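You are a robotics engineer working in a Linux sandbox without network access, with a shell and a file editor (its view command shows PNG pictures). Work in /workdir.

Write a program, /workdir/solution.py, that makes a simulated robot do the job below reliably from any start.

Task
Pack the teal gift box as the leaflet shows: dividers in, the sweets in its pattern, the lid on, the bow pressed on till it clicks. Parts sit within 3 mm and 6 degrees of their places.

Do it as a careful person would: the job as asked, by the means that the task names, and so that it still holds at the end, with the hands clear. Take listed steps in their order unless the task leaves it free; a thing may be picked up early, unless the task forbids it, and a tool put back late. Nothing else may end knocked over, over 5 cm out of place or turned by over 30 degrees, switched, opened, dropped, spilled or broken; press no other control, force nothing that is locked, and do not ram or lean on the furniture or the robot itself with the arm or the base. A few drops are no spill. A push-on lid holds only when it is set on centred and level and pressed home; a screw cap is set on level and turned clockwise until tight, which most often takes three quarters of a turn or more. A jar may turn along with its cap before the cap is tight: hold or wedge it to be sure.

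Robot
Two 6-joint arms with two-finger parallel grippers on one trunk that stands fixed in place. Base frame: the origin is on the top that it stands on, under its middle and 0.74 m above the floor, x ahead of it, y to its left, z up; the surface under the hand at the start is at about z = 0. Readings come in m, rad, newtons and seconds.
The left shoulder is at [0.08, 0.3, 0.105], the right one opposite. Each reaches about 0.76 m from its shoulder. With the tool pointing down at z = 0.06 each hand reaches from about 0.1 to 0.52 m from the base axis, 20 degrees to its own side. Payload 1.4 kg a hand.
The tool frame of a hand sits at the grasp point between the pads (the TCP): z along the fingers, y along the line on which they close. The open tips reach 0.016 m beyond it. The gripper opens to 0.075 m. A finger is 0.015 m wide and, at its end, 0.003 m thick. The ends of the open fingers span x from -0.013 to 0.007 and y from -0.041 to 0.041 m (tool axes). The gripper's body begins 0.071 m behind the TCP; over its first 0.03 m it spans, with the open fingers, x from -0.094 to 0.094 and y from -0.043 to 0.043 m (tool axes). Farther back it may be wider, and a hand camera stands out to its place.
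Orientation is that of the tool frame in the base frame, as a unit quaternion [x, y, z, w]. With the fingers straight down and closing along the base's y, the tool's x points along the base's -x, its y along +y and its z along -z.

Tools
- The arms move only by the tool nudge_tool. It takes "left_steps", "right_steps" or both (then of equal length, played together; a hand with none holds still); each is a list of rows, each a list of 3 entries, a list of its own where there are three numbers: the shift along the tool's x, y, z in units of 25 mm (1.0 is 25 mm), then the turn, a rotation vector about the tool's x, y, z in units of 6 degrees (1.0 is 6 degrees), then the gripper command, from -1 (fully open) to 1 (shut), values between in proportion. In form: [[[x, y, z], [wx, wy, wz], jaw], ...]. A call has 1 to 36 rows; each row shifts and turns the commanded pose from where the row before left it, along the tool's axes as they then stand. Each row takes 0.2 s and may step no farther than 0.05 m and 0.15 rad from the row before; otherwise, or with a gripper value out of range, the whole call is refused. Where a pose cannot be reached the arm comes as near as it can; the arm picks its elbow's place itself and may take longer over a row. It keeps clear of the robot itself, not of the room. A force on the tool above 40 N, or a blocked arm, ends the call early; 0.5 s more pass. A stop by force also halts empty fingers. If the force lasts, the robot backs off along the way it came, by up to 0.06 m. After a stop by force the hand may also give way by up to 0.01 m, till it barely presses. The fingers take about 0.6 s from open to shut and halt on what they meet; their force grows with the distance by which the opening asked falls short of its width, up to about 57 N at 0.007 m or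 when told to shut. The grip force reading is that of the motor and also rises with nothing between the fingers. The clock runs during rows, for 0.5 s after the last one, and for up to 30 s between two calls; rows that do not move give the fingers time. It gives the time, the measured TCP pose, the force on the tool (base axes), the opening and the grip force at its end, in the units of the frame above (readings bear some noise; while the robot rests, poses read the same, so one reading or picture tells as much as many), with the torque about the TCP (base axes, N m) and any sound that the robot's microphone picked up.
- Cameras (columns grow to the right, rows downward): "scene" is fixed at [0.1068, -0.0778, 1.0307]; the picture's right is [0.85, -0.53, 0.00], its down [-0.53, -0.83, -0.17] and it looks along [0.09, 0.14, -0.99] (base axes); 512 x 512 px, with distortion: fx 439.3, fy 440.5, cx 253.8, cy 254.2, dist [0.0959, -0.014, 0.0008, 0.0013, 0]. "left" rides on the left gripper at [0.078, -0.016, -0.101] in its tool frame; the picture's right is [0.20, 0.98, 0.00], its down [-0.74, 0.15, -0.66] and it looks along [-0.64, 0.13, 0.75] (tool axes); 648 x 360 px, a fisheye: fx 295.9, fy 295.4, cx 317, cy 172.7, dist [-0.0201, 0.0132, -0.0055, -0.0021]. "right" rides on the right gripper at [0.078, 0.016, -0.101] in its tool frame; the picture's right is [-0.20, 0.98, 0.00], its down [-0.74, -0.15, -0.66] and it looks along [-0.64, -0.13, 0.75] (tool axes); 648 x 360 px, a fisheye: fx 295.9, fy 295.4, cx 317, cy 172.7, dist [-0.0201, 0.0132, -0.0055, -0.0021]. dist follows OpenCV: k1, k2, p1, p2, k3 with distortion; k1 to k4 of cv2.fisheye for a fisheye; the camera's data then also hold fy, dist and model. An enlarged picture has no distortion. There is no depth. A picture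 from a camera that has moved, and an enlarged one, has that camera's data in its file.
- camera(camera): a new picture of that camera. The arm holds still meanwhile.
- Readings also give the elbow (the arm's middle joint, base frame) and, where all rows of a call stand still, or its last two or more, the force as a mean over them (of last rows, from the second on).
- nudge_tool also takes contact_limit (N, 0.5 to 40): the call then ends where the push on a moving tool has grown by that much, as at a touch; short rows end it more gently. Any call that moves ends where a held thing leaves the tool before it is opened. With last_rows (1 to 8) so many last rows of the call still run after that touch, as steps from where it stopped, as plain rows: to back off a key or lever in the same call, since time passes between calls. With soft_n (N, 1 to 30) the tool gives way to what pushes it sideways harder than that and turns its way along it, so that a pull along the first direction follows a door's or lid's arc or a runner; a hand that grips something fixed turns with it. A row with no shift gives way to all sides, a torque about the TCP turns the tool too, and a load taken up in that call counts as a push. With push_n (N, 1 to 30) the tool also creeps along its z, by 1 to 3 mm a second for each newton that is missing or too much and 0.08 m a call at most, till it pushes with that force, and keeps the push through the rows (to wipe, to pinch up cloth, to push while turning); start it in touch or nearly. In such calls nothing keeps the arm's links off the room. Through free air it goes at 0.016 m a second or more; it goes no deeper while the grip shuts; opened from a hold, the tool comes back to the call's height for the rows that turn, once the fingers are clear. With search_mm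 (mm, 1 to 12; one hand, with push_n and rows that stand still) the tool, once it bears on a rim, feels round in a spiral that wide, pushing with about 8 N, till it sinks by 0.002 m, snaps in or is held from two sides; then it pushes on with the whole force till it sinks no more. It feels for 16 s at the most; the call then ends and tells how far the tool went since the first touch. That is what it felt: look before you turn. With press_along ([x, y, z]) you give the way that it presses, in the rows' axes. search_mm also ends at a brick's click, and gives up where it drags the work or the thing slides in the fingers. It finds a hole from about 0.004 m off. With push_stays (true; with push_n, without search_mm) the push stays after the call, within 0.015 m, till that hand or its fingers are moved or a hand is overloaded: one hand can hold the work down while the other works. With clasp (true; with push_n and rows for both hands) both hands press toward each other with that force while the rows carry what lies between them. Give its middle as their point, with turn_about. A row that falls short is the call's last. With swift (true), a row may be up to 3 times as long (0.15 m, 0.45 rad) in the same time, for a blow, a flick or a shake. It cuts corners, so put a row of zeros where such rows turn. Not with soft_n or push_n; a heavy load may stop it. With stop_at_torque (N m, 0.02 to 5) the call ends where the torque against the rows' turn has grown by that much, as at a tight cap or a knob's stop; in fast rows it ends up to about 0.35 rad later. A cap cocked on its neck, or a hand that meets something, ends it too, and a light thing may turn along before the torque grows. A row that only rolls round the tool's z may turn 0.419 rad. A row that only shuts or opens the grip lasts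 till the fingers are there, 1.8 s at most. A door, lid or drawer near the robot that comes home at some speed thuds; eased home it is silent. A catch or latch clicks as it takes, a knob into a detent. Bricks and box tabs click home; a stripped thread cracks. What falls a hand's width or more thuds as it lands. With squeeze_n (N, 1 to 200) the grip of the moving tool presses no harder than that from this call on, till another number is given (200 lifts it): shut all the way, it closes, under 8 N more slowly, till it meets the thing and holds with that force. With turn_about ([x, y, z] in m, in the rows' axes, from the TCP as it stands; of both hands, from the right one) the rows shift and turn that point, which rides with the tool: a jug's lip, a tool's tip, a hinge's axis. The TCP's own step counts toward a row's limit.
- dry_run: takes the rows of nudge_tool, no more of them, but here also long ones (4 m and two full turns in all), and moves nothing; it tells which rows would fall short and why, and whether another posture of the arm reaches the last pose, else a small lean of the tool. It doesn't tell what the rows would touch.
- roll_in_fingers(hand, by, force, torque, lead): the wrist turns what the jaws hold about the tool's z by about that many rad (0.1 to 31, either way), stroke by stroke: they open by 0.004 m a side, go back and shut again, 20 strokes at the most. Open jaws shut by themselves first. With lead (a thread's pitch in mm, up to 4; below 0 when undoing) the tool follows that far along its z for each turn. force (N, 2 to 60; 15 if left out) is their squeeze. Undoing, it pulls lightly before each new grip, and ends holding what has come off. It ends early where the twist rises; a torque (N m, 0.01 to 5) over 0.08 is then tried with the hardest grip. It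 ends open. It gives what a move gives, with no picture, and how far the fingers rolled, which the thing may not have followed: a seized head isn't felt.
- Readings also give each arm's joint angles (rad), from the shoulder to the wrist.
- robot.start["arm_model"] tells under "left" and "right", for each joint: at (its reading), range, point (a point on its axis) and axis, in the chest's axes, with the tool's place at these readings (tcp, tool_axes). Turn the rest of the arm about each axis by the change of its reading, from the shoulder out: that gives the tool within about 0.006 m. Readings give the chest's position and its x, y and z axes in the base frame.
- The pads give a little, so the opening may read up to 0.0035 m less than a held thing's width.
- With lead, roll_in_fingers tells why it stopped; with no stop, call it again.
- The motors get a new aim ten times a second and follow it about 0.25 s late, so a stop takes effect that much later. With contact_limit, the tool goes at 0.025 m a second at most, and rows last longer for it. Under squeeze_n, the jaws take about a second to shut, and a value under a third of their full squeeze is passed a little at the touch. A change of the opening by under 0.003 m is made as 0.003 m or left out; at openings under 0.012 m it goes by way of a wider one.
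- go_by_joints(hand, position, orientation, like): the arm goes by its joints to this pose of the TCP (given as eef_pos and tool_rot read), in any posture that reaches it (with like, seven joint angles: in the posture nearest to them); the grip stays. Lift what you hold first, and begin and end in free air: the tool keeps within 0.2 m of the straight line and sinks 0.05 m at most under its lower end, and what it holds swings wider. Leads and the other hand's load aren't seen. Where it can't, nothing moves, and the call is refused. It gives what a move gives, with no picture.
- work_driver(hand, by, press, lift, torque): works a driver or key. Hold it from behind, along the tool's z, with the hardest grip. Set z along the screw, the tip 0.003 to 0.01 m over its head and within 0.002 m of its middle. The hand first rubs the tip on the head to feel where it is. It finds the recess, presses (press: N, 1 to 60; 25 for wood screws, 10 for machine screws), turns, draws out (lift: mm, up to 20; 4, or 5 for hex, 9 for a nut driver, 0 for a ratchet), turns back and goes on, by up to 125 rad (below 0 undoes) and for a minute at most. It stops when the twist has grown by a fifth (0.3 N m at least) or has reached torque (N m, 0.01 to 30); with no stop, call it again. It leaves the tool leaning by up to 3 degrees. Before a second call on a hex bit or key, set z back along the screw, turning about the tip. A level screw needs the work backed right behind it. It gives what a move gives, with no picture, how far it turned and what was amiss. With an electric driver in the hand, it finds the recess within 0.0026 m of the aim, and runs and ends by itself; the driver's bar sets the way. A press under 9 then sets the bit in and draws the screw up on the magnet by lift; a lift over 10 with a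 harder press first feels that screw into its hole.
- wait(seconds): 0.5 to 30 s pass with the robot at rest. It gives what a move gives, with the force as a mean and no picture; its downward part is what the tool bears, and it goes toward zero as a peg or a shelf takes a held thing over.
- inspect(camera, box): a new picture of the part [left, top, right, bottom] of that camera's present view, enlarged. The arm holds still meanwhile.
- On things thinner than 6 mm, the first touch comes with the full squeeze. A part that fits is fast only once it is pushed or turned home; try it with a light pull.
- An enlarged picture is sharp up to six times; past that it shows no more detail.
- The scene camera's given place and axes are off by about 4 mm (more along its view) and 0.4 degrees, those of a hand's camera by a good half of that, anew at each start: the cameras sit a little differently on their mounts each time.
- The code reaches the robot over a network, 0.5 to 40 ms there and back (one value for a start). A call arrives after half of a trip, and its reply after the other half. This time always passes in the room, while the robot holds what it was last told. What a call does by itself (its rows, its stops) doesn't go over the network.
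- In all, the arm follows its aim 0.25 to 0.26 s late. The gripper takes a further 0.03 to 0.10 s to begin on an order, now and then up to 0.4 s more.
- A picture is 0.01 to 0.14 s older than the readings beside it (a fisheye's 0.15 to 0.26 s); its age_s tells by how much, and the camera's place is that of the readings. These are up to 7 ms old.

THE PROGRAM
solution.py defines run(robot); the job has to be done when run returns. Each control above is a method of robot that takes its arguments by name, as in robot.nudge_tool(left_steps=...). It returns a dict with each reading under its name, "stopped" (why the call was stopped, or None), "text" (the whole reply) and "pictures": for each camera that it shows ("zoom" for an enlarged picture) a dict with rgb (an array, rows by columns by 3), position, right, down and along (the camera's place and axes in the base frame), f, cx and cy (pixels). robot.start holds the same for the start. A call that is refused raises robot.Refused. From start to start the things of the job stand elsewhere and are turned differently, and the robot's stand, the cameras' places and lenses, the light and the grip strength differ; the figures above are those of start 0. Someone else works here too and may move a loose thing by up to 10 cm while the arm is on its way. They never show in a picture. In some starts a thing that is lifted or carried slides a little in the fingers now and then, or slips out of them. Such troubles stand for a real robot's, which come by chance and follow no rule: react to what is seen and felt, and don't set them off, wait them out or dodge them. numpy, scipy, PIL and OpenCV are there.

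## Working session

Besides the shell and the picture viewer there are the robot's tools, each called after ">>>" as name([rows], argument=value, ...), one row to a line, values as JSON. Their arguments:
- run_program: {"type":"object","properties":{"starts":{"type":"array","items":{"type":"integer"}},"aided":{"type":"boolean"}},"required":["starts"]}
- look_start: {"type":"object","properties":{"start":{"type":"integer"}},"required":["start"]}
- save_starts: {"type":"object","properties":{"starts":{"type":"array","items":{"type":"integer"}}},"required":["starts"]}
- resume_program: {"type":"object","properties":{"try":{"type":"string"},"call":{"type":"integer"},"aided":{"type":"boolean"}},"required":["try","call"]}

Start 0 reads:
t: 0.0
left_eef_pos: [0.3973, 0.2953, 0.1112]
left_tool_rot: [-0.002, 1.0, -0.004, -0.008]
left_force: [-0.5, 0.2, 0.3]
left_wrist_torque: [0.0, 0.0, 0.0]
left_opening: 0.0749
left_grip_force: 0.0
left_joint angles: [0.007, 0.442, 0.0, 1.342, 1.374, 1.562, 0.01]
left_elbow: [0.193, 0.2991, 0.344]
right_eef_pos: [0.3974, -0.2958, 0.1184]
right_tool_rot: [0.003, 1.0, 0.003, -0.015]
right_force: [-0.1, 0.1, -0.7]
right_wrist_torque: [0.0, -0.04, -0.03]
right_opening: 0.0749
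right_grip_force: 0.1
right_joint angles: [0.007, 0.459, 0.0, 1.29, 1.422, 1.566, 0.012]
right_elbow: [0.197, -0.2989, 0.342]
chest position: [-0.0, 0.0, 0.105]
chest axes: [[1.0, 0.0, 0.0], [0.0, 1.0, 0.0], [0.0, 0.0, 1.0]]
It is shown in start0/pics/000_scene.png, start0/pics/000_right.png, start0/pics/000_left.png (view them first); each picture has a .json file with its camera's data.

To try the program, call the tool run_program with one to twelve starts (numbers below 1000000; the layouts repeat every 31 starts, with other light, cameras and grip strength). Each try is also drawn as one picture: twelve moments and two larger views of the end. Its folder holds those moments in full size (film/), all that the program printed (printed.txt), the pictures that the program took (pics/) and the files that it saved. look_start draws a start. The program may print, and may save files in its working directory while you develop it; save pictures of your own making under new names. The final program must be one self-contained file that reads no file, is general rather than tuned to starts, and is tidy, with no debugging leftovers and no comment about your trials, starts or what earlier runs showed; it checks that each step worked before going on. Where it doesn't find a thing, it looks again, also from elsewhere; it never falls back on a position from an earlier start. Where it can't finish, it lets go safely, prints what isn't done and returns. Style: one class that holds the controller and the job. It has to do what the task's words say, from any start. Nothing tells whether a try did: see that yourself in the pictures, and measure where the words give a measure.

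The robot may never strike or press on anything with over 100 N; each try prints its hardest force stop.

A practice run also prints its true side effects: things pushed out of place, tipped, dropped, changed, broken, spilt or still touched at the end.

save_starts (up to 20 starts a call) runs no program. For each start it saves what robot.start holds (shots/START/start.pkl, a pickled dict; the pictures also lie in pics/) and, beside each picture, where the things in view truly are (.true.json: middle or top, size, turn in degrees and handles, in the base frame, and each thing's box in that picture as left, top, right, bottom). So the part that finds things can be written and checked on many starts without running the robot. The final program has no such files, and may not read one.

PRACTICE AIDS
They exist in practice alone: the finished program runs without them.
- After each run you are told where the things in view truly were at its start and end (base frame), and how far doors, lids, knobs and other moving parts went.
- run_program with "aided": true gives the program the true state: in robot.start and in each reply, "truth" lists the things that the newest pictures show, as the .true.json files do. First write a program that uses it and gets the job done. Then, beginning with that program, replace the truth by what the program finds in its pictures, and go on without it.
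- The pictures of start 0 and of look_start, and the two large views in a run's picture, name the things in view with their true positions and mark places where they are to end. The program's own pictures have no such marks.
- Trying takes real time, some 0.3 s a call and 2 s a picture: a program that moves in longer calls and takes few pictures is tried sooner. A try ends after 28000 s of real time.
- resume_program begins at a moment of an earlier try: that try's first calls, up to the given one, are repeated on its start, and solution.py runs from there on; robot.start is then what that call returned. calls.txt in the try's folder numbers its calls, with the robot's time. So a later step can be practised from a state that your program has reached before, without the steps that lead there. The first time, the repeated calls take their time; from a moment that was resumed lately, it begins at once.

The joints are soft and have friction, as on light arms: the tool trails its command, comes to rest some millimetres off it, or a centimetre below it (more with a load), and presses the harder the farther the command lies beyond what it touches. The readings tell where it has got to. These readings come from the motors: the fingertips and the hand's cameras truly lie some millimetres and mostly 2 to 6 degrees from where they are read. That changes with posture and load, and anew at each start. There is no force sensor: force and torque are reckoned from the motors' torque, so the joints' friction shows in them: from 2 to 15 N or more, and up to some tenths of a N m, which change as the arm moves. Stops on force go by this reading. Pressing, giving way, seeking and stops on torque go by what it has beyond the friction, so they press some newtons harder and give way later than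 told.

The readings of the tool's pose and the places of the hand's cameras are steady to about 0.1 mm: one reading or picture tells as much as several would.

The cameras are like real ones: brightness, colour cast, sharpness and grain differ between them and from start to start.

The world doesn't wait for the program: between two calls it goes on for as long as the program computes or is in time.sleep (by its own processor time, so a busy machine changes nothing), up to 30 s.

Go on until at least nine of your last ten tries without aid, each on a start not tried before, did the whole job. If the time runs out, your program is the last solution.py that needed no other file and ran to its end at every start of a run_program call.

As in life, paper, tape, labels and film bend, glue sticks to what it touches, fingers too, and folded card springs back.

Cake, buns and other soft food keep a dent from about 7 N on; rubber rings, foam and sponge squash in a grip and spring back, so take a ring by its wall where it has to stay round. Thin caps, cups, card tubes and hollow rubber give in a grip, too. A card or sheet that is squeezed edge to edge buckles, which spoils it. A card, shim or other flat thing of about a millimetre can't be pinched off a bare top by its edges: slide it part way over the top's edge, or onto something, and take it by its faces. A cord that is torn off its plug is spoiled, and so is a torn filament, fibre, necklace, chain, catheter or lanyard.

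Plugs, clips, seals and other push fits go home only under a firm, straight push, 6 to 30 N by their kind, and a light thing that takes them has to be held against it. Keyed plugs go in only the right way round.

```bash
cd /workdir; ls -laR . | head -50; cat start0/pics/*.json; nproc; free -g; python3 -c "import cv2, numpy, scipy; print(cv2.__version__, numpy.__version__, scipy.__version__)"
```

```text
.:
total 16
drwxr-xr-x  4 agent agent 4096 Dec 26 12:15 .
drwxr-xr-x 22 root  root  4096 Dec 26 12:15 ..
drwxr-xr-x  2 agent agent 4096 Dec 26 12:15 pics
drwxr-xr-x  3 agent agent 4096 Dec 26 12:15 start0

./pics:
total 8
drwxr-xr-x 2 agent agent 4096 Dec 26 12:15 .
drwxr-xr-x 4 agent agent 4096 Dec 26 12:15 ..

./start0:
total 12
drwxr-xr-x 3 agent agent 4096 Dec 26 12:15 .
drwxr-xr-x 4 agent agent 4096 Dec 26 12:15 ..
drwxr-xr-x 2 agent agent 4096 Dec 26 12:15 pics

./start0/pics:
total 1048
drwxr-xr-x 2 agent agent   4096 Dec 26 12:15 .
drwxr-xr-x 3 agent agent   4096 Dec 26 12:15 ..
-rw-r--r-- 1 agent agent    275 Jan  1  1970 000_left.json
-rw-r--r-- 1 agent agent 321229 Jan  1  1970 000_left.png
-rw-r--r-- 1 agent agent    278 Jan  1  1970 000_right.json
-rw-r--r-- 1 agent agent 266298 Jan  1  1970 000_right.png
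-rw-r--r-- 1 agent agent    276 Jan  1  1970 000_scene.json
-rw-r--r-- 1 agent agent 457943 Jan  1  1970 000_scene.png
{"position": [0.3213, 0.2798, 0.213], "right": [-0.206, 0.9785, -0.0048], "down": [0.7486, 0.1608, 0.6431], "along": [0.6301, 0.1289, -0.7658], "f": 295.9, "cx": 317.0, "cy": 172.7, "fy": 295.4, "dist": [-0.0201, 0.0132, -0.0055, -0.0021], "model": "fisheye", "age_s": 0.244}{"position": [0.3221, -0.2794, 0.2221], "right": [0.2076, 0.9782, -0.0004], "down": [0.7573, -0.1605, 0.633], "along": [0.6192, -0.1317, -0.7741], "f": 295.9, "cx": 317.0, "cy": 172.7, "fy": 295.4, "dist": [-0.0201, 0.0132, -0.0055, -0.0021], "model": "fisheye", "age_s": 0.222}{"position": [0.1068, -0.0778, 1.0307], "right": [0.8462, -0.5329, 0.0], "down": [-0.5252, -0.8339, -0.1694], "along": [0.0903, 0.1434, -0.9855], "f": 439.3, "cx": 253.8, "cy": 254.2, "fy": 440.5, "dist": [0.0959, -0.014, 0.0008, 0.0013, 0], "model": "radial", "age_s": 0.125}2
               total        used        free      shared  buff/cache   available
Mem:               3           0           3           0           0           3
Swap:              0           0           0
4.12.0 2.3.5 1.16.1
```

View /workdir/start0/pics/000_scene.png

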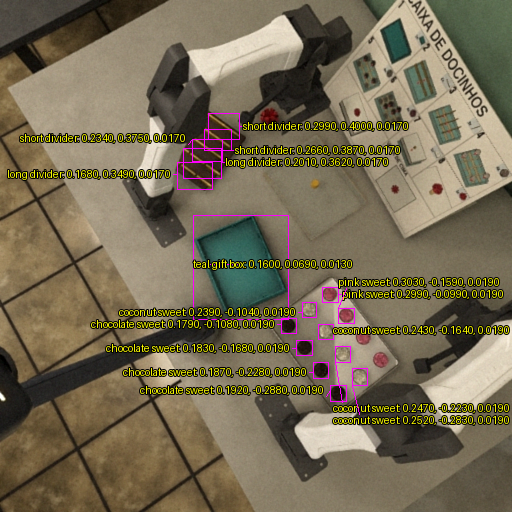

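View /workdir/start0/pics/000_right.png

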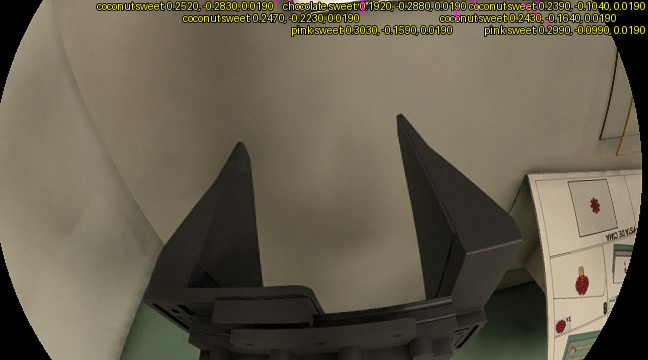

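View /workdir/start0/pics/000_left.png

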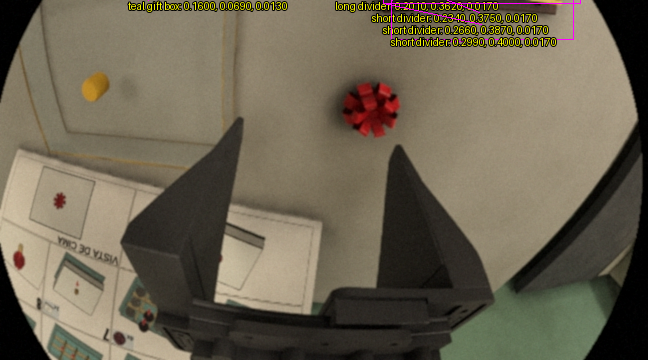

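>>> save_starts(starts=[0,1,2,3,4,5,6,7,8,9,10,11,12,13,14,15,16,17,18,19])

```text
shots/0: start.pkl, pics/000_scene.true.json, pics/000_right.true.json, pics/000_left.true.json
shots/1: start.pkl, pics/000_scene.true.json, pics/000_right.true.json, pics/000_left.true.json
shots/2: start.pkl, pics/000_scene.true.json, pics/000_right.true.json, pics/000_left.true.json
shots/3: start.pkl, pics/000_scene.true.json, pics/000_right.true.json, pics/000_left.true.json
shots/4: start.pkl, pics/000_scene.true.json, pics/000_right.true.json, pics/000_left.true.json
shots/5: start.pkl, pics/000_scene.true.json, pics/000_right.true.json, pics/000_left.true.json
shots/6: start.pkl, pics/000_scene.true.json, pics/000_right.true.json, pics/000_left.true.json
shots/7: start.pkl, pics/000_scene.true.json, pics/000_right.true.json, pics/000_left.true.json
shots/8: start.pkl, pics/000_scene.true.json, pics/000_right.true.json, pics/000_left.true.json
shots/9: start.pkl, pics/000_scene.true.json, pics/000_right.true.json, pics/000_left.true.json
shots/10: start.pkl, pics/000_scene.true.json, pics/000_right.true.json, pics/000_left.true.json
shots/11: start.pkl, pics/000_scene.true.json, pics/000_right.true.json, pics/000_left.true.json
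shots/12: start.pkl, pics/000_scene.true.json, pics/000_right.true.json, pics/000_left.true.json
shots/13: start.pkl, pics/000_scene.true.json, pics/000_right.true.json, pics/000_left.true.json
shots/14: start.pkl, pics/000_scene.true.json, pics/000_right.true.json, pics/000_left.true.json
shots/15: start.pkl, pics/000_scene.true.json, pics/000_right.true.json, pics/000_left.true.json
shots/16: start.pkl, pics/000_scene.true.json, pics/000_right.true.json, pics/000_left.true.json
shots/17: start.pkl, pics/000_scene.true.json, pics/000_right.true.json, pics/000_left.true.json
shots/18: start.pkl, pics/000_scene.true.json, pics/000_right.true.json, pics/000_left.true.json
shots/19: start.pkl, pics/000_scene.true.json, pics/000_right.true.json, pics/000_left.true.json
```

```bash
cd /workdir; ls -la shots/0 shots/0/pics; cat shots/0/pics/000_scene.true.json; echo; python3 -c "
import pickle
s=pickle.load(open('shots/0/start.pkl','rb'))
for k,v in s.items():
    if k=='pictures':
        for c,p in v.items(): print(c,{a:(b if a!='rgb' else b.shape) for a,b in p.items()})
    else: print(k,v)
"
```

```text
shots/0:
total 2152
drwxr-xr-x  3 agent agent    4096 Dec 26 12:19 .
drwxr-xr-x 22 agent agent    4096 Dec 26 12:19 ..
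drwxr-xr-x  2 agent agent    4096 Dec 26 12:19 pics
-rw-r--r--  1 agent agent 2191074 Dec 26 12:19 start.pkl

shots/0/pics:
total 1064
drwxr-xr-x 2 agent agent   4096 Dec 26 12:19 .
drwxr-xr-x 3 agent agent   4096 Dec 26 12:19 ..
-rw-r--r-- 1 agent agent    275 Jan  1  1970 000_left.json
-rw-r--r-- 1 agent agent 331087 Jan  1  1970 000_left.png
-rw-r--r-- 1 agent agent   2510 Jan  1  1970 000_left.true.json
-rw-r--r-- 1 agent agent    278 Jan  1  1970 000_right.json
-rw-r--r-- 1 agent agent 271726 Jan  1  1970 000_right.png
-rw-r--r-- 1 agent agent   2571 Jan  1  1970 000_right.true.json
-rw-r--r-- 1 agent agent    276 Jan  1  1970 000_scene.json
-rw-r--r-- 1 agent agent 447665 Jan  1  1970 000_scene.png
-rw-r--r-- 1 agent agent   2827 Jan  1  1970 000_scene.true.json
{"time_s": 0.0, "things": [{"name": "teal gift box", "centre": [0.16, 0.069, 0.013], "size": [0.203, 0.156, 0.026], "yaw": 81.0, "tilt": 0, "foot_top_z": [0.0, 0.026], "box": [193, 215, 288, 319]}, {"name": "long divider", "centre": [0.168, 0.349, 0.017], "size": [0.184, 0.003, 0.018], "yaw": -69.0, "tilt": 0, "foot_top_z": [0.008, 0.026], "box": [177, 162, 212, 189]}, {"name": "long divider", "centre": [0.201, 0.362, 0.017], "size": [0.184, 0.003, 0.018], "yaw": -69.0, "tilt": 0, "foot_top_z": [0.008, 0.026], "box": [183, 148, 221, 178]}, {"name": "short divider", "centre": [0.234, 0.375, 0.017], "size": [0.137, 0.003, 0.018], "yaw": -69.0, "tilt": 0, "foot_top_z": [0.008, 0.026], "box": [192, 139, 222, 161]}, {"name": "short divider", "centre": [0.266, 0.387, 0.017], "size": [0.137, 0.003, 0.018], "yaw": -69.0, "tilt": 0, "foot_top_z": [0.008, 0.026], "box": [204, 129, 231, 150]}, {"name": "short divider", "centre": [0.299, 0.4, 0.017], "size": [0.137, 0.003, 0.018], "yaw": -69.0, "tilt": 0, "foot_top_z":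 [0.008, 0.026], "box": [208, 113, 239, 139]}, {"name": "chocolate sweet", "centre": [0.179, -0.108, 0.019], "size": [0.033, 0.033, 0.029], "yaw": -86.0, "tilt": 0, "foot_top_z": [0.004, 0.033], "box": [281, 318, 296, 333]}, {"name": "chocolate sweet", "centre": [0.183, -0.168, 0.019], "size": [0.033, 0.033, 0.029], "yaw": -49.0, "tilt": 0, "foot_top_z": [0.004, 0.033], "box": [296, 340, 312, 355]}, {"name": "chocolate sweet", "centre": [0.187, -0.228, 0.019], "size": [0.033, 0.033, 0.029], "yaw": -12.0, "tilt": 0, "foot_top_z": [0.004, 0.033], "box": [313, 362, 328, 378]}, {"name": "chocolate sweet", "centre": [0.192, -0.288, 0.019], "size": [0.033, 0.033, 0.029], "yaw": 25.0, "tilt": 0, "foot_top_z": [0.004, 0.033], "box": [330, 385, 346, 401]}, {"name": "coconut sweet", "centre": [0.239, -0.104, 0.019], "size": [0.033, 0.033, 0.029], "yaw": -49.0, "tilt": 0, "foot_top_z": [0.004, 0.033], "box": [302, 302, 316, 317]}, {"name": "coconut sweet", "centre": [0.243, -0.164, 0.019], "size": [0.033, 0.033, 0.029], "yaw": -12.0, "tilt": 0, "foot_top_z": [0.004, 0.033], "box": [318, 324, 333, 339]}, {"name": "coconut sweet", "centre": [0.247, -0.223, 0.019], "size": [0.033, 0.033, 0.029], "yaw": 25.0, "tilt": 0, "foot_top_z": [0.004, 0.033], "box": [335, 346, 350, 362]}, {"name": "coconut sweet", "centre": [0.252, -0.283, 0.019], "size": [0.033, 0.033, 0.029], "yaw": 62.0, "tilt": 0, "foot_top_z": [0.004, 0.033], "box": [352, 368, 367, 385]}, {"name": "pink sweet", "centre": [0.299, -0.099, 0.019], "size": [0.033, 0.033, 0.029], "yaw": -12.0, "tilt": 0, "foot_top_z": [0.004, 0.033], "box": [322, 287, 338, 302]}, {"name": "pink sweet", "centre": [0.303, -0.159, 0.019], "size": [0.033, 0.033, 0.029], "yaw": 25.0, "tilt": 0, "foot_top_z": [0.004, 0.033], "box": [338, 308, 354, 323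]}]}
stopped None
text t: 0.0
left_eef_pos: [0.3973, 0.2953, 0.1112]
left_tool_rot: [-0.002, 1.0, -0.004, -0.008]
left_force: [-0.5, 0.2, 0.3]
left_wrist_torque: [0.0, 0.0, 0.0]
left_opening: 0.0749
left_grip_force: 0.0
left_joint angles: [0.007, 0.442, 0.0, 1.342, 1.374, 1.562, 0.01]
left_elbow: [0.193, 0.2991, 0.344]
right_eef_pos: [0.3974, -0.2958, 0.1184]
right_tool_rot: [0.003, 1.0, 0.003, -0.015]
right_force: [-0.1, 0.1, -0.7]
right_wrist_torque: [0.0, -0.04, -0.03]
right_opening: 0.0749
right_grip_force: 0.1
right_joint angles: [0.007, 0.459, 0.0, 1.29, 1.422, 1.566, 0.012]
right_elbow: [0.197, -0.2989, 0.342]
chest position: [-0.0, 0.0, 0.105]
chest axes: [[1.0, 0.0, 0.0], [0.0, 1.0, 0.0], [0.0, 0.0, 1.0]]
t 0.0
left_eef_pos [0.3973, 0.2953, 0.1112]
left_tool_rot [-0.002, 1.0, -0.004, -0.008]
left_force [-0.5, 0.2, 0.3]
left_wrist_torque [0.0, 0.0, 0.0]
left_opening 0.0749
left_grip_force 0.0
left_joint angles [0.007, 0.442, 0.0, 1.342, 1.374, 1.562, 0.01]
left_elbow [0.193, 0.2991, 0.344]
right_eef_pos [0.3974, -0.2958, 0.1184]
right_tool_rot [0.003, 1.0, 0.003, -0.015]
right_force [-0.1, 0.1, -0.7]
right_wrist_torque [0.0, -0.04, -0.03]
right_opening 0.0749
right_grip_force 0.1
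right_joint angles [0.007, 0.459, 0.0, 1.29, 1.422, 1.566, 0.012]
right_elbow [0.197, -0.2989, 0.342]
chest position [-0.0, 0.0, 0.105]
chest axes [[1.0, 0.0, 0.0], [0.0, 1.0, 0.0], [0.0, 0.0, 1.0]]
scene {'position': array([ 0.1068, -0.0778,  1.0307]), 'right': array([ 0.8462, -0.5329,  0.    ]), 'down': array([-0.5252, -0.8339, -0.1694]), 'along': array([ 0.0903,  0.1434, -0.9855]), 'f': 439.3, 'cx': 253.8, 'cy': 254.2, 'fy': 440.5, 'dist': array([ 0.0959, -0.014 ,  0.0008,  0.0013,  0.    ]), 'model': 'radial', 'age_s': 0.125, 'rgb': (512, 512, 3)}
right {'position': array([ 0.3221, -0.2794,  0.2221]), 'right': array([ 2.076e-01,  9.782e-01, -4.000e-04]), 'down': array([ 0.7573, -0.1605,  0.633 ]), 'along': array([ 0.6192, -0.1317, -0.7741]), 'f': 295.9, 'cx': 317.0, 'cy': 172.7, 'fy': 295.4, 'dist': array([-0.0201,  0.0132, -0.0055, -0.0021]), 'model': 'fisheye', 'age_s': 0.222, 'rgb': (360, 648, 3)}
left {'position': array([0.3213, 0.2798, 0.213 ]), 'right': array([-0.206 ,  0.9785, -0.0048]), 'down': array([0.7486, 0.1608, 0.6431]), 'along': array([ 0.6301,  0.1289, -0.7658]), 'f': 295.9, 'cx': 317.0, 'cy': 172.7, 'fy': 295.4, 'dist': array([-0.0201,  0.0132, -0.0055, -0.0021]), 'model': 'fisheye', 'age_s': 0.244, 'rgb': (360, 648, 3)}
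arm_model {'left': {'at': [0.00768, 0.44174, 0.0, 1.34233, 1.3734, 1.56224, 0.01117], 'range': [[-2.58309, 3.01942], [-1.53589, 2.05949], [0.0, 0.0], [0.03491, 3.05433], [-1.53589, 1.53589], [0.03491, 3.10669], [-2.05949, 2.05949]], 'point': [[0.06, 0.3, -0.0409], [0.08, 0.2998, 0.0], [0.08, 0.2998, 0.0], [0.1929, 0.299, 0.2387], [0.445, 0.297, 0.2455], [0.4833, 0.2968, 0.1708], [0.4433, 0.2968, 0.1362]], 'axis': [[0.0, 0.0, -1.0], [0.0076, 1.0, 0.0], [0.0, 0.0, 0.0], [0.0076, 1.0, 0.0], [0.0076, 1.0, 0.0], [0.9998, -0.0076, -0.0159], [0.016, 0.0084, 0.9998]], 'slides': [False, False, False, False, False, False, False], 'tcp': [0.3972, 0.2955, 0.0059], 'tool_axes': [[-0.9999, -0.0035, 0.016], [-0.0037, 1.0, -0.0084], [-0.016, -0.0084, -0.9998]]}, 'right': {'at': [0.00785, 0.45902, 0.0, 1.2898, 1.42244, 1.56486, 0.01222], 'range': [[-2.58309, 3.01942], [-1.53589, 2.05949], [0.0, 0.0], [0.03491, 3.05433], [-1.53589, 1.53589], [0.03491, 3.10669], [-2.05949, 2.05949]], 'point': [[0.06, -0.3, -0.0409], [0.08, -0.2998, 0.0], [0.08, -0.2998, 0.0], [0.197, -0.2989, 0.2367], [0.4487, -0.2969, 0.2524], [0.486, -0.2967, 0.1772], [0.4455, -0.2968, 0.1431]], 'axis': [[0.0, 0.0, 1.0], [-0.0078, 1.0, 0.0], [0.0, 0.0, 0.0], [-0.0078, 1.0, 0.0], [-0.0078, 1.0, 0.0], [-0.9995, -0.0078, 0.0296], [-0.0297, 0.0058, -0.9995]], 'slides': [False, False, False, False, False, False, False], 'tcp': [0.3976, -0.2958, 0.0135], 'tool_axes': [[-0.9996, 0.0044, 0.0297], [0.0046, 1.0, 0.0056], [-0.0297, 0.0058, -0.9995]]}}
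```

>>> save_starts(starts=[20,21,22,23,24,25,26,27,28,29,30])

```text
shots/20: start.pkl, pics/000_scene.true.json, pics/000_right.true.json, pics/000_left.true.json
shots/21: start.pkl, pics/000_scene.true.json, pics/000_right.true.json, pics/000_left.true.json
shots/22: start.pkl, pics/000_scene.true.json, pics/000_right.true.json, pics/000_left.true.json
shots/23: start.pkl, pics/000_scene.true.json, pics/000_right.true.json, pics/000_left.true.json
shots/24: start.pkl, pics/000_scene.true.json, pics/000_right.true.json, pics/000_left.true.json
shots/25: start.pkl, pics/000_scene.true.json, pics/000_right.true.json, pics/000_left.true.json
shots/26: start.pkl, pics/000_scene.true.json, pics/000_right.true.json, pics/000_left.true.json
shots/27: start.pkl, pics/000_scene.true.json, pics/000_right.true.json, pics/000_left.true.json
shots/28: start.pkl, pics/000_scene.true.json, pics/000_right.true.json, pics/000_left.true.json
shots/29: start.pkl, pics/000_scene.true.json, pics/000_right.true.json, pics/000_left.true.json
shots/30: start.pkl, pics/000_scene.true.json, pics/000_right.true.json, pics/000_left.true.json
```

```bash
cd /workdir; mkdir -p v; python3 -c "
import cv2, numpy as np
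for g in range(0,31,6):
    ims=[cv2.imread(f'shots/{min(i,30)}/pics/000_scene.png') for i in range(g,g+6)]
    for i,im in enumerate(ims): cv2.putText(im,str(g+i),(5,25),0,0.9,(0,255,255),2)
    cv2.imwrite(f'v/m{g}.jpg',np.vstack([np.hstack(ims[:3]),np.hstack(ims[3:])]))
im=cv2.imread('shots/0/pics/000_scene.png')
cv2.imwrite('v/s0.png',cv2.resize(im,None,fx=2.5,fy=2.5,interpolation=cv2.INTER_CUBIC))
"
```

```text
(no output)
```

View /workdir/v/m0.jpg

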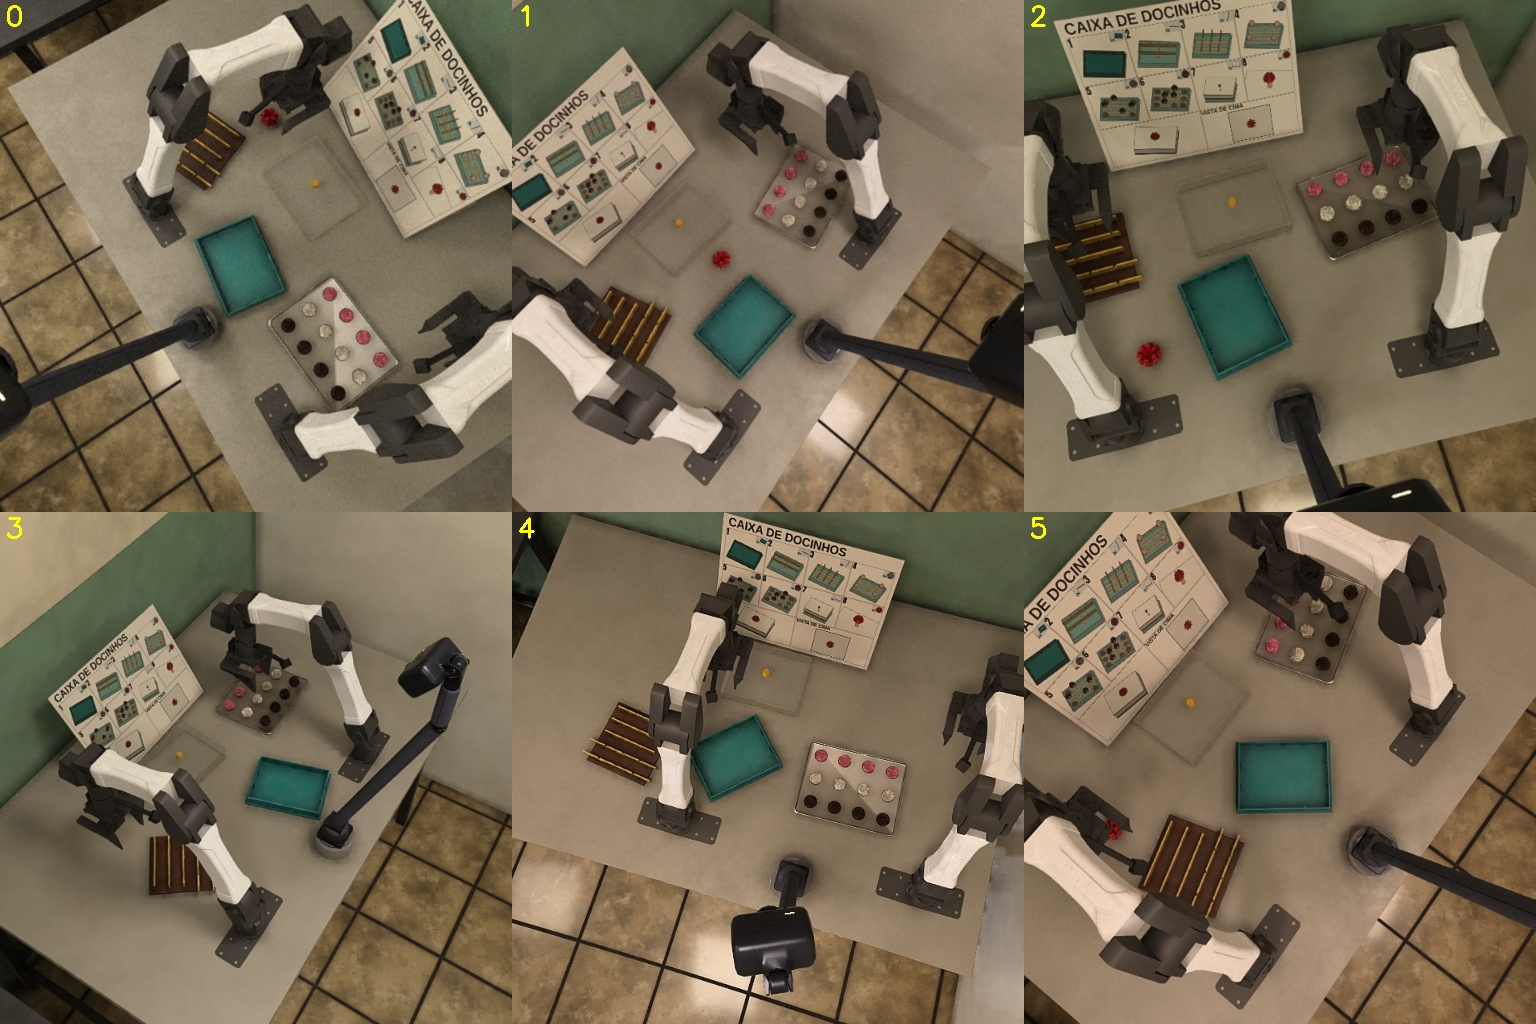

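View /workdir/v/m6.jpg

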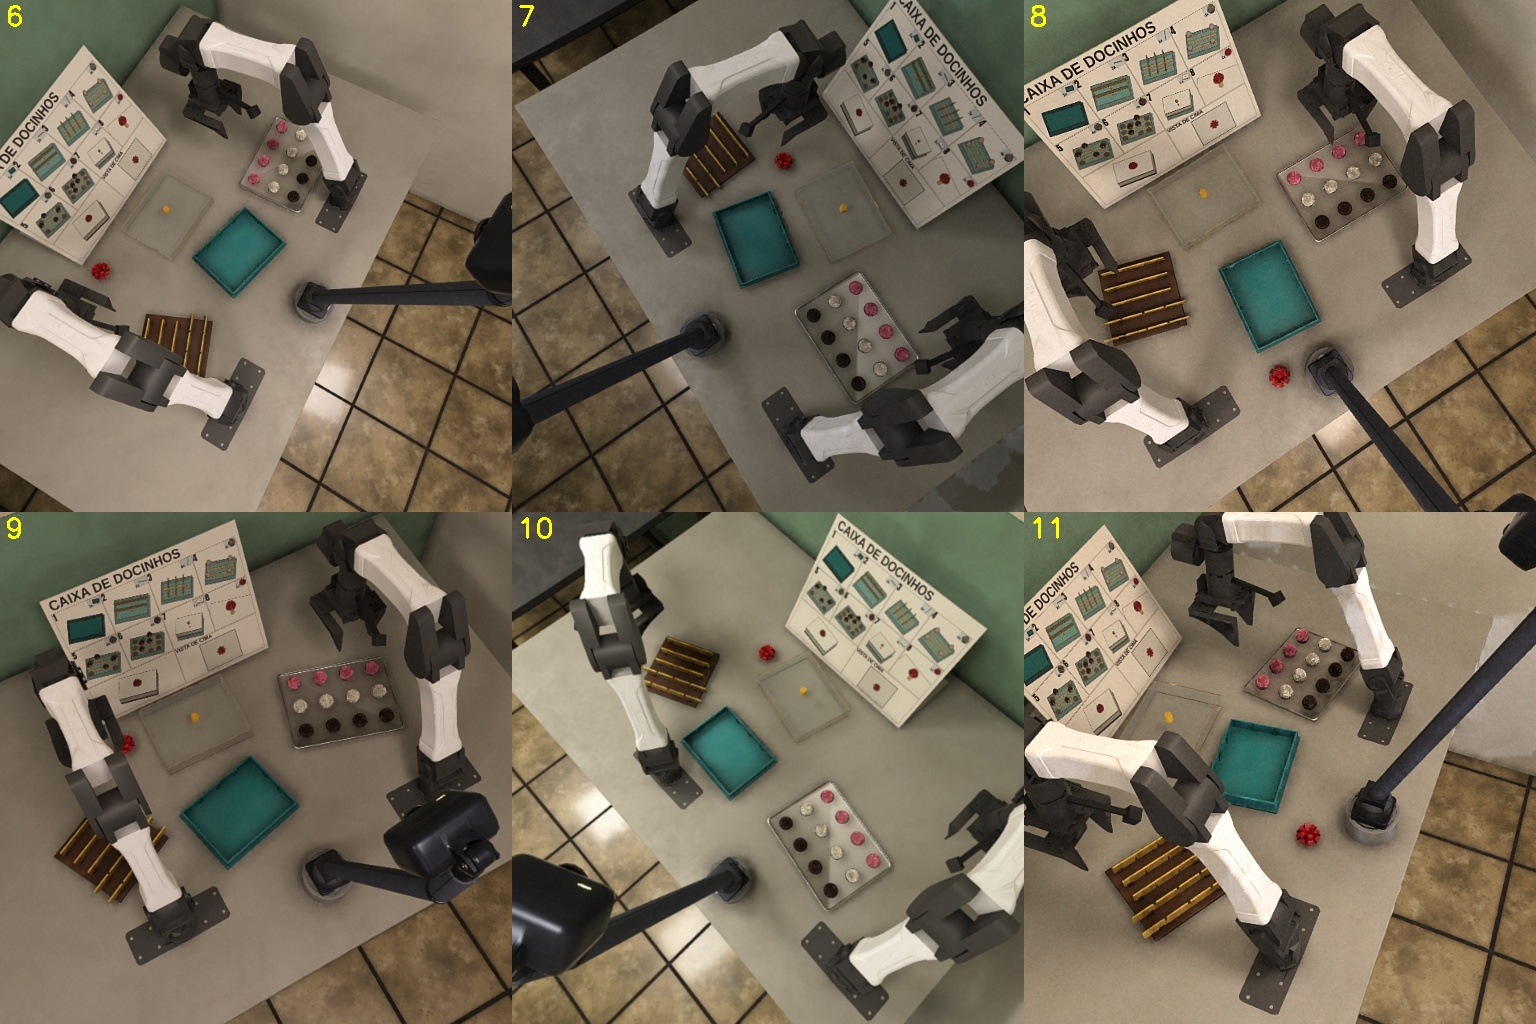

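```bash
cd /workdir; python3 -c "
import json,pickle,numpy as np
for i in range(31):
    T={}
    for c in ['scene','left','right']:
        for t in json.load(open(f'shots/{i}/pics/000_{c}.true.json'))['things']:
            T[(t['name'],tuple(t['centre']))]=t
    s=pickle.load(open(f'shots/{i}/start.pkl','rb'))
    print(i,'cam',s['pictures']['scene']['position'].round(2), s['pictures']['scene']['f'], 'L',s['left_eef_pos'],'sh',s['arm_model']['left']['point'][1],s['chest position'])
    n=0
    for (nm,c),t in T.items():
        if 'sweet' in nm: n+=1; continue
        if 'divider' in nm: continue
        print('    ',nm,c,t['size'],t['yaw'],t.get('foot_top_z'), {k:v for k,v in t.items() if k not in ('name','centre','size','yaw','tilt','foot_top_z','box')})
    print('     div',[(nm[0],c[:2],t['yaw']) for (nm,c),t in T.items() if 'divider' in nm][::2], 'n sweets',n)
"
cat > solution.py <<'E'
import pickle
def run(robot):
    import numpy as np
    def box(x,y,z,h):
        p=robot.start['pictures']['scene']
        d=np.array([x,y,z])-p['position']
        u=p['cx']+p['f']*(d@p['right'])/(d@p['along']); v=p['cy']+p['f']*(d@p['down'])/(d@p['along'])
        return [int(u-h),int(v-h),int(u+h),int(v+h)]
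    print([m for m in dir(robot) if not m.startswith('_')])
    for b in ([30,0,290,200],[60,10,170,120],[160,0,270,110],[60,70,170,180],[160,60,270,170],[140,240,280,380],[20,200,130,310],[140,150,280,270],[90,320,160,390],[260,130,420,280]):
        r=robot.inspect(camera='scene',box=b)
        print(r['text'][:300]); p=r['pictures']['zoom']; print({k:(v if k!='rgb' else v.shape) for k,v in p.items()})
    print(r.get('truth'))
E
```

```text
0 cam [ 0.11 -0.08  1.03] 439.3 L [0.3973, 0.2953, 0.1112] sh [0.08, 0.2998, 0.0] [-0.0, 0.0, 0.105]
     teal gift box (0.16, 0.069, 0.013) [0.203, 0.156, 0.026] 81.0 [0.0, 0.026] {}
     div [('l', (0.168, 0.349), -69.0), ('s', (0.234, 0.375), -69.0), ('s', (0.299, 0.4), -69.0)] n sweets 10
1 cam [0.05 0.17 1.04] 426.7 L [0.3947, 0.2957, 0.1124] sh [0.08, 0.2998, 0.0] [-0.0001, -0.0001, 0.1051]
     teal gift box (0.172, 0.081, 0.013) [0.203, 0.156, 0.026] -95.0 [0.0, 0.026] {}
     div [('l', (0.325, 0.253), -78.0), ('s', (0.394, 0.267), -78.0), ('s', (0.462, 0.282), -78.0)] n sweets 10
2 cam [-0.05  0.05  1.03] 537.4 L [0.3967, 0.2951, 0.1125] sh [0.08, 0.2998, 0.0] [0.0001, -0.0, 0.105]
     teal gift box (0.213, 0.071, 0.013) [0.203, 0.156, 0.026] -168.0 [0.0, 0.026] {}
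     div [('l', (0.32, 0.321), -87.0), ('s', (0.39, 0.325), -87.0), ('s', (0.459, 0.329), -87.0)] n sweets 10
3 cam [-0.31  0.87  1.48] 677.4 L [0.3972, 0.2947, 0.1125] sh [0.08, 0.2998, 0.0] [-0.0001, -0.0001, 0.1049]
     teal gift box (0.18, -0.086, 0.013) [0.203, 0.156, 0.026] 17.0 [0.0, 0.026] {}
     div [('l', (0.23, 0.205), -53.0), ('s', (0.286, 0.247), -53.0), ('s', (0.342, 0.289), -53.0)] n sweets 10
4 cam [-0.09  0.04  1.41] 579.2 L [0.3963, 0.2949, 0.1127] sh [0.08, 0.2998, 0.0] [-0.0001, 0.0, 0.1049]
     teal gift box (0.249, 0.219, 0.013) [0.203, 0.156, 0.026] 133.0 [0.0, 0.026] {}
     div [('l', (0.143, 0.488), -98.0), ('s', (0.212, 0.479), -98.0), ('s', (0.281, 0.469), -98.0)] n sweets 10
5 cam [0.14 0.13 1.05] 494.5 L [0.3969, 0.2947, 0.1129] sh [0.08, 0.2998, 0.0] [-0.0001, 0.0, 0.1049]
     teal gift box (0.237, -0.017, 0.013) [0.203, 0.156, 0.026] -142.0 [0.0, 0.026] {}
     div [('l', (0.209, 0.226), -74.0), ('s', (0.276, 0.246), -74.0), ('s', (0.343, 0.265), -74.0)] n sweets 10
6 cam [0.05 0.22 1.03] 401.2 L [0.3967, 0.2948, 0.1068] sh [0.08, 0.2998, 0.0] [-0.0001, -0.0, 0.1049]
     teal gift box (0.232, -0.031, 0.013) [0.203, 0.156, 0.026] -105.0 [0.0, 0.026] {}
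     div [('l', (0.184, 0.241), -68.0), ('s', (0.249, 0.267), -68.0), ('s', (0.313, 0.294), -68.0)] n sweets 10
7 cam [ 0.12 -0.08  1.03] 430.7 L [0.3972, 0.2953, 0.1086] sh [0.08, 0.2998, 0.0] [0.0, 0.0001, 0.1051]
     teal gift box (0.228, 0.124, 0.013) [0.203, 0.156, 0.026] 77.0 [0.0, 0.026] {}
     div [('l', (0.184, 0.367), -87.0), ('s', (0.253, 0.371), -87.0), ('s', (0.323, 0.375), -87.0)] n sweets 10
8 cam [0.11 0.05 1.04] 471.1 L [0.3967, 0.2951, 0.1128] sh [0.08, 0.2998, 0.0] [0.0, -0.0001, 0.105]
     teal gift box (0.203, 0.021, 0.013) [0.203, 0.156, 0.026] 174.0 [0.0, 0.026] {}
     div [('l', (0.28, 0.278), -106.0), ('s', (0.348, 0.259), -106.0), ('s', (0.415, 0.239), -106.0)] n sweets 10
9 cam [-0.21  0.27  1.33] 669.9 L [0.3974, 0.2954, 0.1127] sh [0.08, 0.2998, 0.0] [0.0001, 0.0002, 0.1051]
     teal gift box (0.208, 0.085, 0.013) [0.203, 0.156, 0.026] 104.0 [0.0, 0.026] {}
     div [('l', (0.202, 0.318), -62.0), ('s', (0.264, 0.351), -62.0), ('s', (0.326, 0.384), -62.0)] n sweets 10
10 cam [ 0.01 -0.12  1.05] 439.1 L [0.2151, 0.6189, 0.1097] sh [0.0706, 0.3169, 0.0] [0.0, -0.0001, 0.1049]
     teal gift box (0.208, 0.238, 0.013) [0.203, 0.156, 0.026] -93.0 [0.0, 0.026] {}
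     div [('l', (0.204, 0.467), -64.0), ('s', (0.267, 0.498), -64.0), ('s', (0.33, 0.528), -64.0)] n sweets 10
11 cam [-0.12  0.74  1.08] 677.4 L [0.3974, 0.2949, 0.1121] sh [0.08, 0.2998, 0.0] [0.0001, 0.0002, 0.1051]
     teal gift box (0.265, -0.041, 0.013) [0.203, 0.156, 0.026] -82.0 [0.0, 0.026] {}
     div [('l', (0.235, 0.29), -119.0), ('s', (0.297, 0.256), -119.0), ('s', (0.358, 0.223), -119.0)] n sweets 10
12 cam [-0.01  0.13  1.43] 598.6 L [0.3959, 0.2955, 0.1134] sh [0.08, 0.2998, 0.0] [-0.0001, 0.0001, 0.105]
     teal gift box (0.25, 0.24, 0.013) [0.203, 0.156, 0.026] -50.0 [0.0, 0.026] {}
     div [('l', (0.134, 0.475), -70.0), ('s', (0.2, 0.499), -70.0), ('s', (0.266, 0.523), -70.0)] n sweets 10
13 cam [0.04 0.22 0.99] 411.8 L [0.3965, 0.2959, 0.1125] sh [0.08, 0.2998, 0.0] [0.0001, -0.0001, 0.105]
     teal gift box (0.277, -0.006, 0.013) [0.203, 0.156, 0.026] -95.0 [0.0, 0.026] {}
     div [('l', (0.267, 0.226), -76.0), ('s', (0.335, 0.243), -76.0), ('s', (0.403, 0.26), -76.0)] n sweets 10
14 cam [-0.1  -0.05  1.41] 547.4 L [0.3967, 0.2955, 0.1092] sh [0.08, 0.2998, 0.0] [-0.0001, 0.0, 0.1051]
     teal gift box (0.279, 0.274, 0.013) [0.203, 0.156, 0.026] -92.0 [0.0, 0.026] {}
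     div [('l', (0.117, 0.506), -90.0), ('s', (0.187, 0.506), -90.0), ('s', (0.257, 0.506), -90.0)] n sweets 10
15 cam [0.13 0.44 1.02] 461.9 L [0.3954, 0.2956, 0.1129] sh [0.08, 0.2998, 0.0] [0.0001, -0.0002, 0.105]
     teal gift box (0.252, 0.186, 0.013) [0.203, 0.156, 0.026] 88.0 [0.0, 0.026] {}
     div [('l', (0.143, 0.427), -77.0), ('s', (0.211, 0.442), -77.0), ('s', (0.28, 0.457), -77.0)] n sweets 10
16 cam [-0.04  0.16  1.01] 397.7 L [0.3966, 0.2946, 0.1196] sh [0.08, 0.2998, 0.0] [0.0001, -0.0001, 0.1051]
     teal gift box (0.218, 0.009, 0.013) [0.203, 0.156, 0.026] 2.0 [0.0, 0.026] {}
     div [('l', (0.298, 0.279), -95.0), ('s', (0.368, 0.272), -95.0), ('s', (0.437, 0.266), -95.0)] n sweets 10
17 cam [-0.09 -0.01  1.  ] 480.1 L [0.3961, 0.295, 0.1125] sh [0.08, 0.2998, 0.0] [0.0002, -0.0001, 0.1052]
     teal gift box (0.183, 0.046, 0.013) [0.203, 0.156, 0.026] 169.0 [0.0, 0.026] {}
     div [('l', (0.2, 0.349), -89.0), ('s', (0.27, 0.349), -89.0), ('s', (0.34, 0.35), -89.0)] n sweets 10
18 cam [-0.03  0.01  1.46] 536.3 L [0.3958, 0.296, 0.1094] sh [0.08, 0.2998, 0.0] [-0.0002, 0.0, 0.105]
     teal gift box (0.238, 0.276, 0.013) [0.203, 0.156, 0.026] -172.0 [0.0, 0.026] {}
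     div [('l', (0.097, 0.547), -95.0), ('s', (0.166, 0.541), -95.0), ('s', (0.236, 0.536), -95.0)] n sweets 10
19 cam [-0.11  0.4   1.45] 677.4 L [0.3945, 0.2954, 0.1125] sh [0.08, 0.2998, 0.0] [-0.0001, -0.0, 0.1051]
     teal gift box (0.246, 0.337, 0.013) [0.203, 0.156, 0.026] 89.0 [0.0, 0.026] {}
     div [('l', (0.212, 0.617), -108.0), ('s', (0.278, 0.596), -108.0), ('s', (0.345, 0.574), -108.0)] n sweets 10
20 cam [ 0.12 -0.11  1.04] 409.4 L [0.398, 0.2947, 0.1047] sh [0.08, 0.2998, 0.0] [0.0, 0.0001, 0.1049]
     teal gift box (0.256, 0.162, 0.013) [0.203, 0.156, 0.026] 169.0 [0.0, 0.026] {}
     div [('l', (0.282, 0.365), -81.0), ('s', (0.351, 0.375), -81.0), ('s', (0.42, 0.386), -81.0)] n sweets 10
21 cam [0.11 0.24 0.99] 449.4 L [0.3963, 0.2956, 0.1126] sh [0.08, 0.2998, 0.0] [-0.0, 0.0, 0.1049]
     teal gift box (0.162, -0.065, 0.013) [0.203, 0.156, 0.026] 98.0 [0.0, 0.026] {}
     div [('l', (0.179, 0.202), -80.0), ('s', (0.248, 0.214), -80.0), ('s', (0.317, 0.227), -80.0)] n sweets 10
22 cam [-0.11 -0.8   0.63] 495.3 L [0.3956, 0.2957, 0.1132] sh [0.08, 0.2998, 0.0] [-0.0, 0.0, 0.1051]
     teal gift box (0.214, -0.061, 0.013) [0.203, 0.156, 0.026] 38.0 [0.0, 0.026] {}
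     div [('l', (0.22, 0.178), -73.0), ('s', (0.287, 0.198), -73.0), ('s', (0.354, 0.218), -73.0)] n sweets 10
23 cam [0.03 0.09 1.05] 501.2 L [0.3972, 0.2954, 0.1128] sh [0.08, 0.2998, 0.0] [-0.0003, -0.0001, 0.1051]
     teal gift box (0.244, 0.012, 0.013) [0.203, 0.156, 0.026] -178.0 [0.0, 0.026] {}
     div [('l', (0.17, 0.307), -115.0), ('s', (0.233, 0.277), -115.0), ('s', (0.296, 0.248), -115.0)] n sweets 10
24 cam [-0.1   0.44  1.37] 677.4 L [0.3971, 0.2953, 0.1189] sh [0.08, 0.2998, 0.0] [-0.0003, -0.0001, 0.105]
     teal gift box (0.223, 0.212, 0.013) [0.203, 0.156, 0.026] 99.0 [0.0, 0.026] {}
     div [('l', (0.123, 0.469), -86.0), ('s', (0.193, 0.475), -86.0), ('s', (0.262, 0.48), -86.0)] n sweets 10
25 cam [0.12 0.36 1.04] 424.3 L [0.3965, 0.2955, 0.1129] sh [0.08, 0.2998, 0.0] [0.0002, -0.0001, 0.105]
     teal gift box (0.285, 0.126, 0.013) [0.203, 0.156, 0.026] 92.0 [0.0, 0.026] {}
     div [('l', (0.168, 0.41), -103.0), ('s', (0.237, 0.395), -103.0), ('s', (0.305, 0.38), -103.0)] n sweets 10
26 cam [0.15 0.06 1.08] 394.4 L [0.3963, 0.2957, 0.113] sh [0.08, 0.2998, 0.0] [0.0, 0.0001, 0.105]
     teal gift box (0.206, -0.009, 0.013) [0.203, 0.156, 0.026] -3.0 [0.0, 0.026] {}
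     div [('l', (0.182, 0.295), -98.0), ('s', (0.251, 0.285), -98.0), ('s', (0.32, 0.275), -98.0)] n sweets 10
27 cam [ 0.14 -0.    1.06] 458.8 L [0.3978, 0.2949, 0.1179] sh [0.08, 0.2998, 0.0] [0.0001, -0.0, 0.1051]
     teal gift box (0.186, 0.097, 0.013) [0.203, 0.156, 0.026] -178.0 [0.0, 0.026] {}
     div [('l', (0.256, 0.293), -51.0), ('s', (0.31, 0.337), -51.0), ('s', (0.365, 0.381), -51.0)] n sweets 10
28 cam [0.1  0.18 1.02] 408.6 L [0.3963, 0.2954, 0.1221] sh [0.08, 0.2998, 0.0] [0.0002, -0.0001, 0.1051]
     teal gift box (0.256, -0.059, 0.013) [0.203, 0.156, 0.026] -2.0 [0.0, 0.026] {}
     div [('l', (0.157, 0.196), -112.0), ('s', (0.222, 0.17), -112.0), ('s', (0.287, 0.144), -112.0)] n sweets 10
29 cam [0.1  0.07 1.05] 417.7 L [0.3948, 0.2949, 0.1218] sh [0.08, 0.2998, 0.0] [-0.0001, -0.0, 0.1051]
     teal gift box (0.214, 0.049, 0.013) [0.203, 0.156, 0.026] -85.0 [0.0, 0.026] {}
     div [('l', (0.231, 0.304), -89.0), ('s', (0.301, 0.305), -89.0), ('s', (0.371, 0.306), -89.0)] n sweets 10
30 cam [-0.13  0.3   1.4 ] 669.6 L [0.398, 0.2948, 0.1192] sh [0.08, 0.2998, 0.0] [0.0001, -0.0001, 0.105]
     teal gift box (0.245, 0.221, 0.013) [0.203, 0.156, 0.026] -165.0 [0.0, 0.026] {}
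     div [('l', (0.177, 0.503), -101.0), ('s', (0.245, 0.489), -101.0), ('s', (0.314, 0.476), -101.0)] n sweets 10
```

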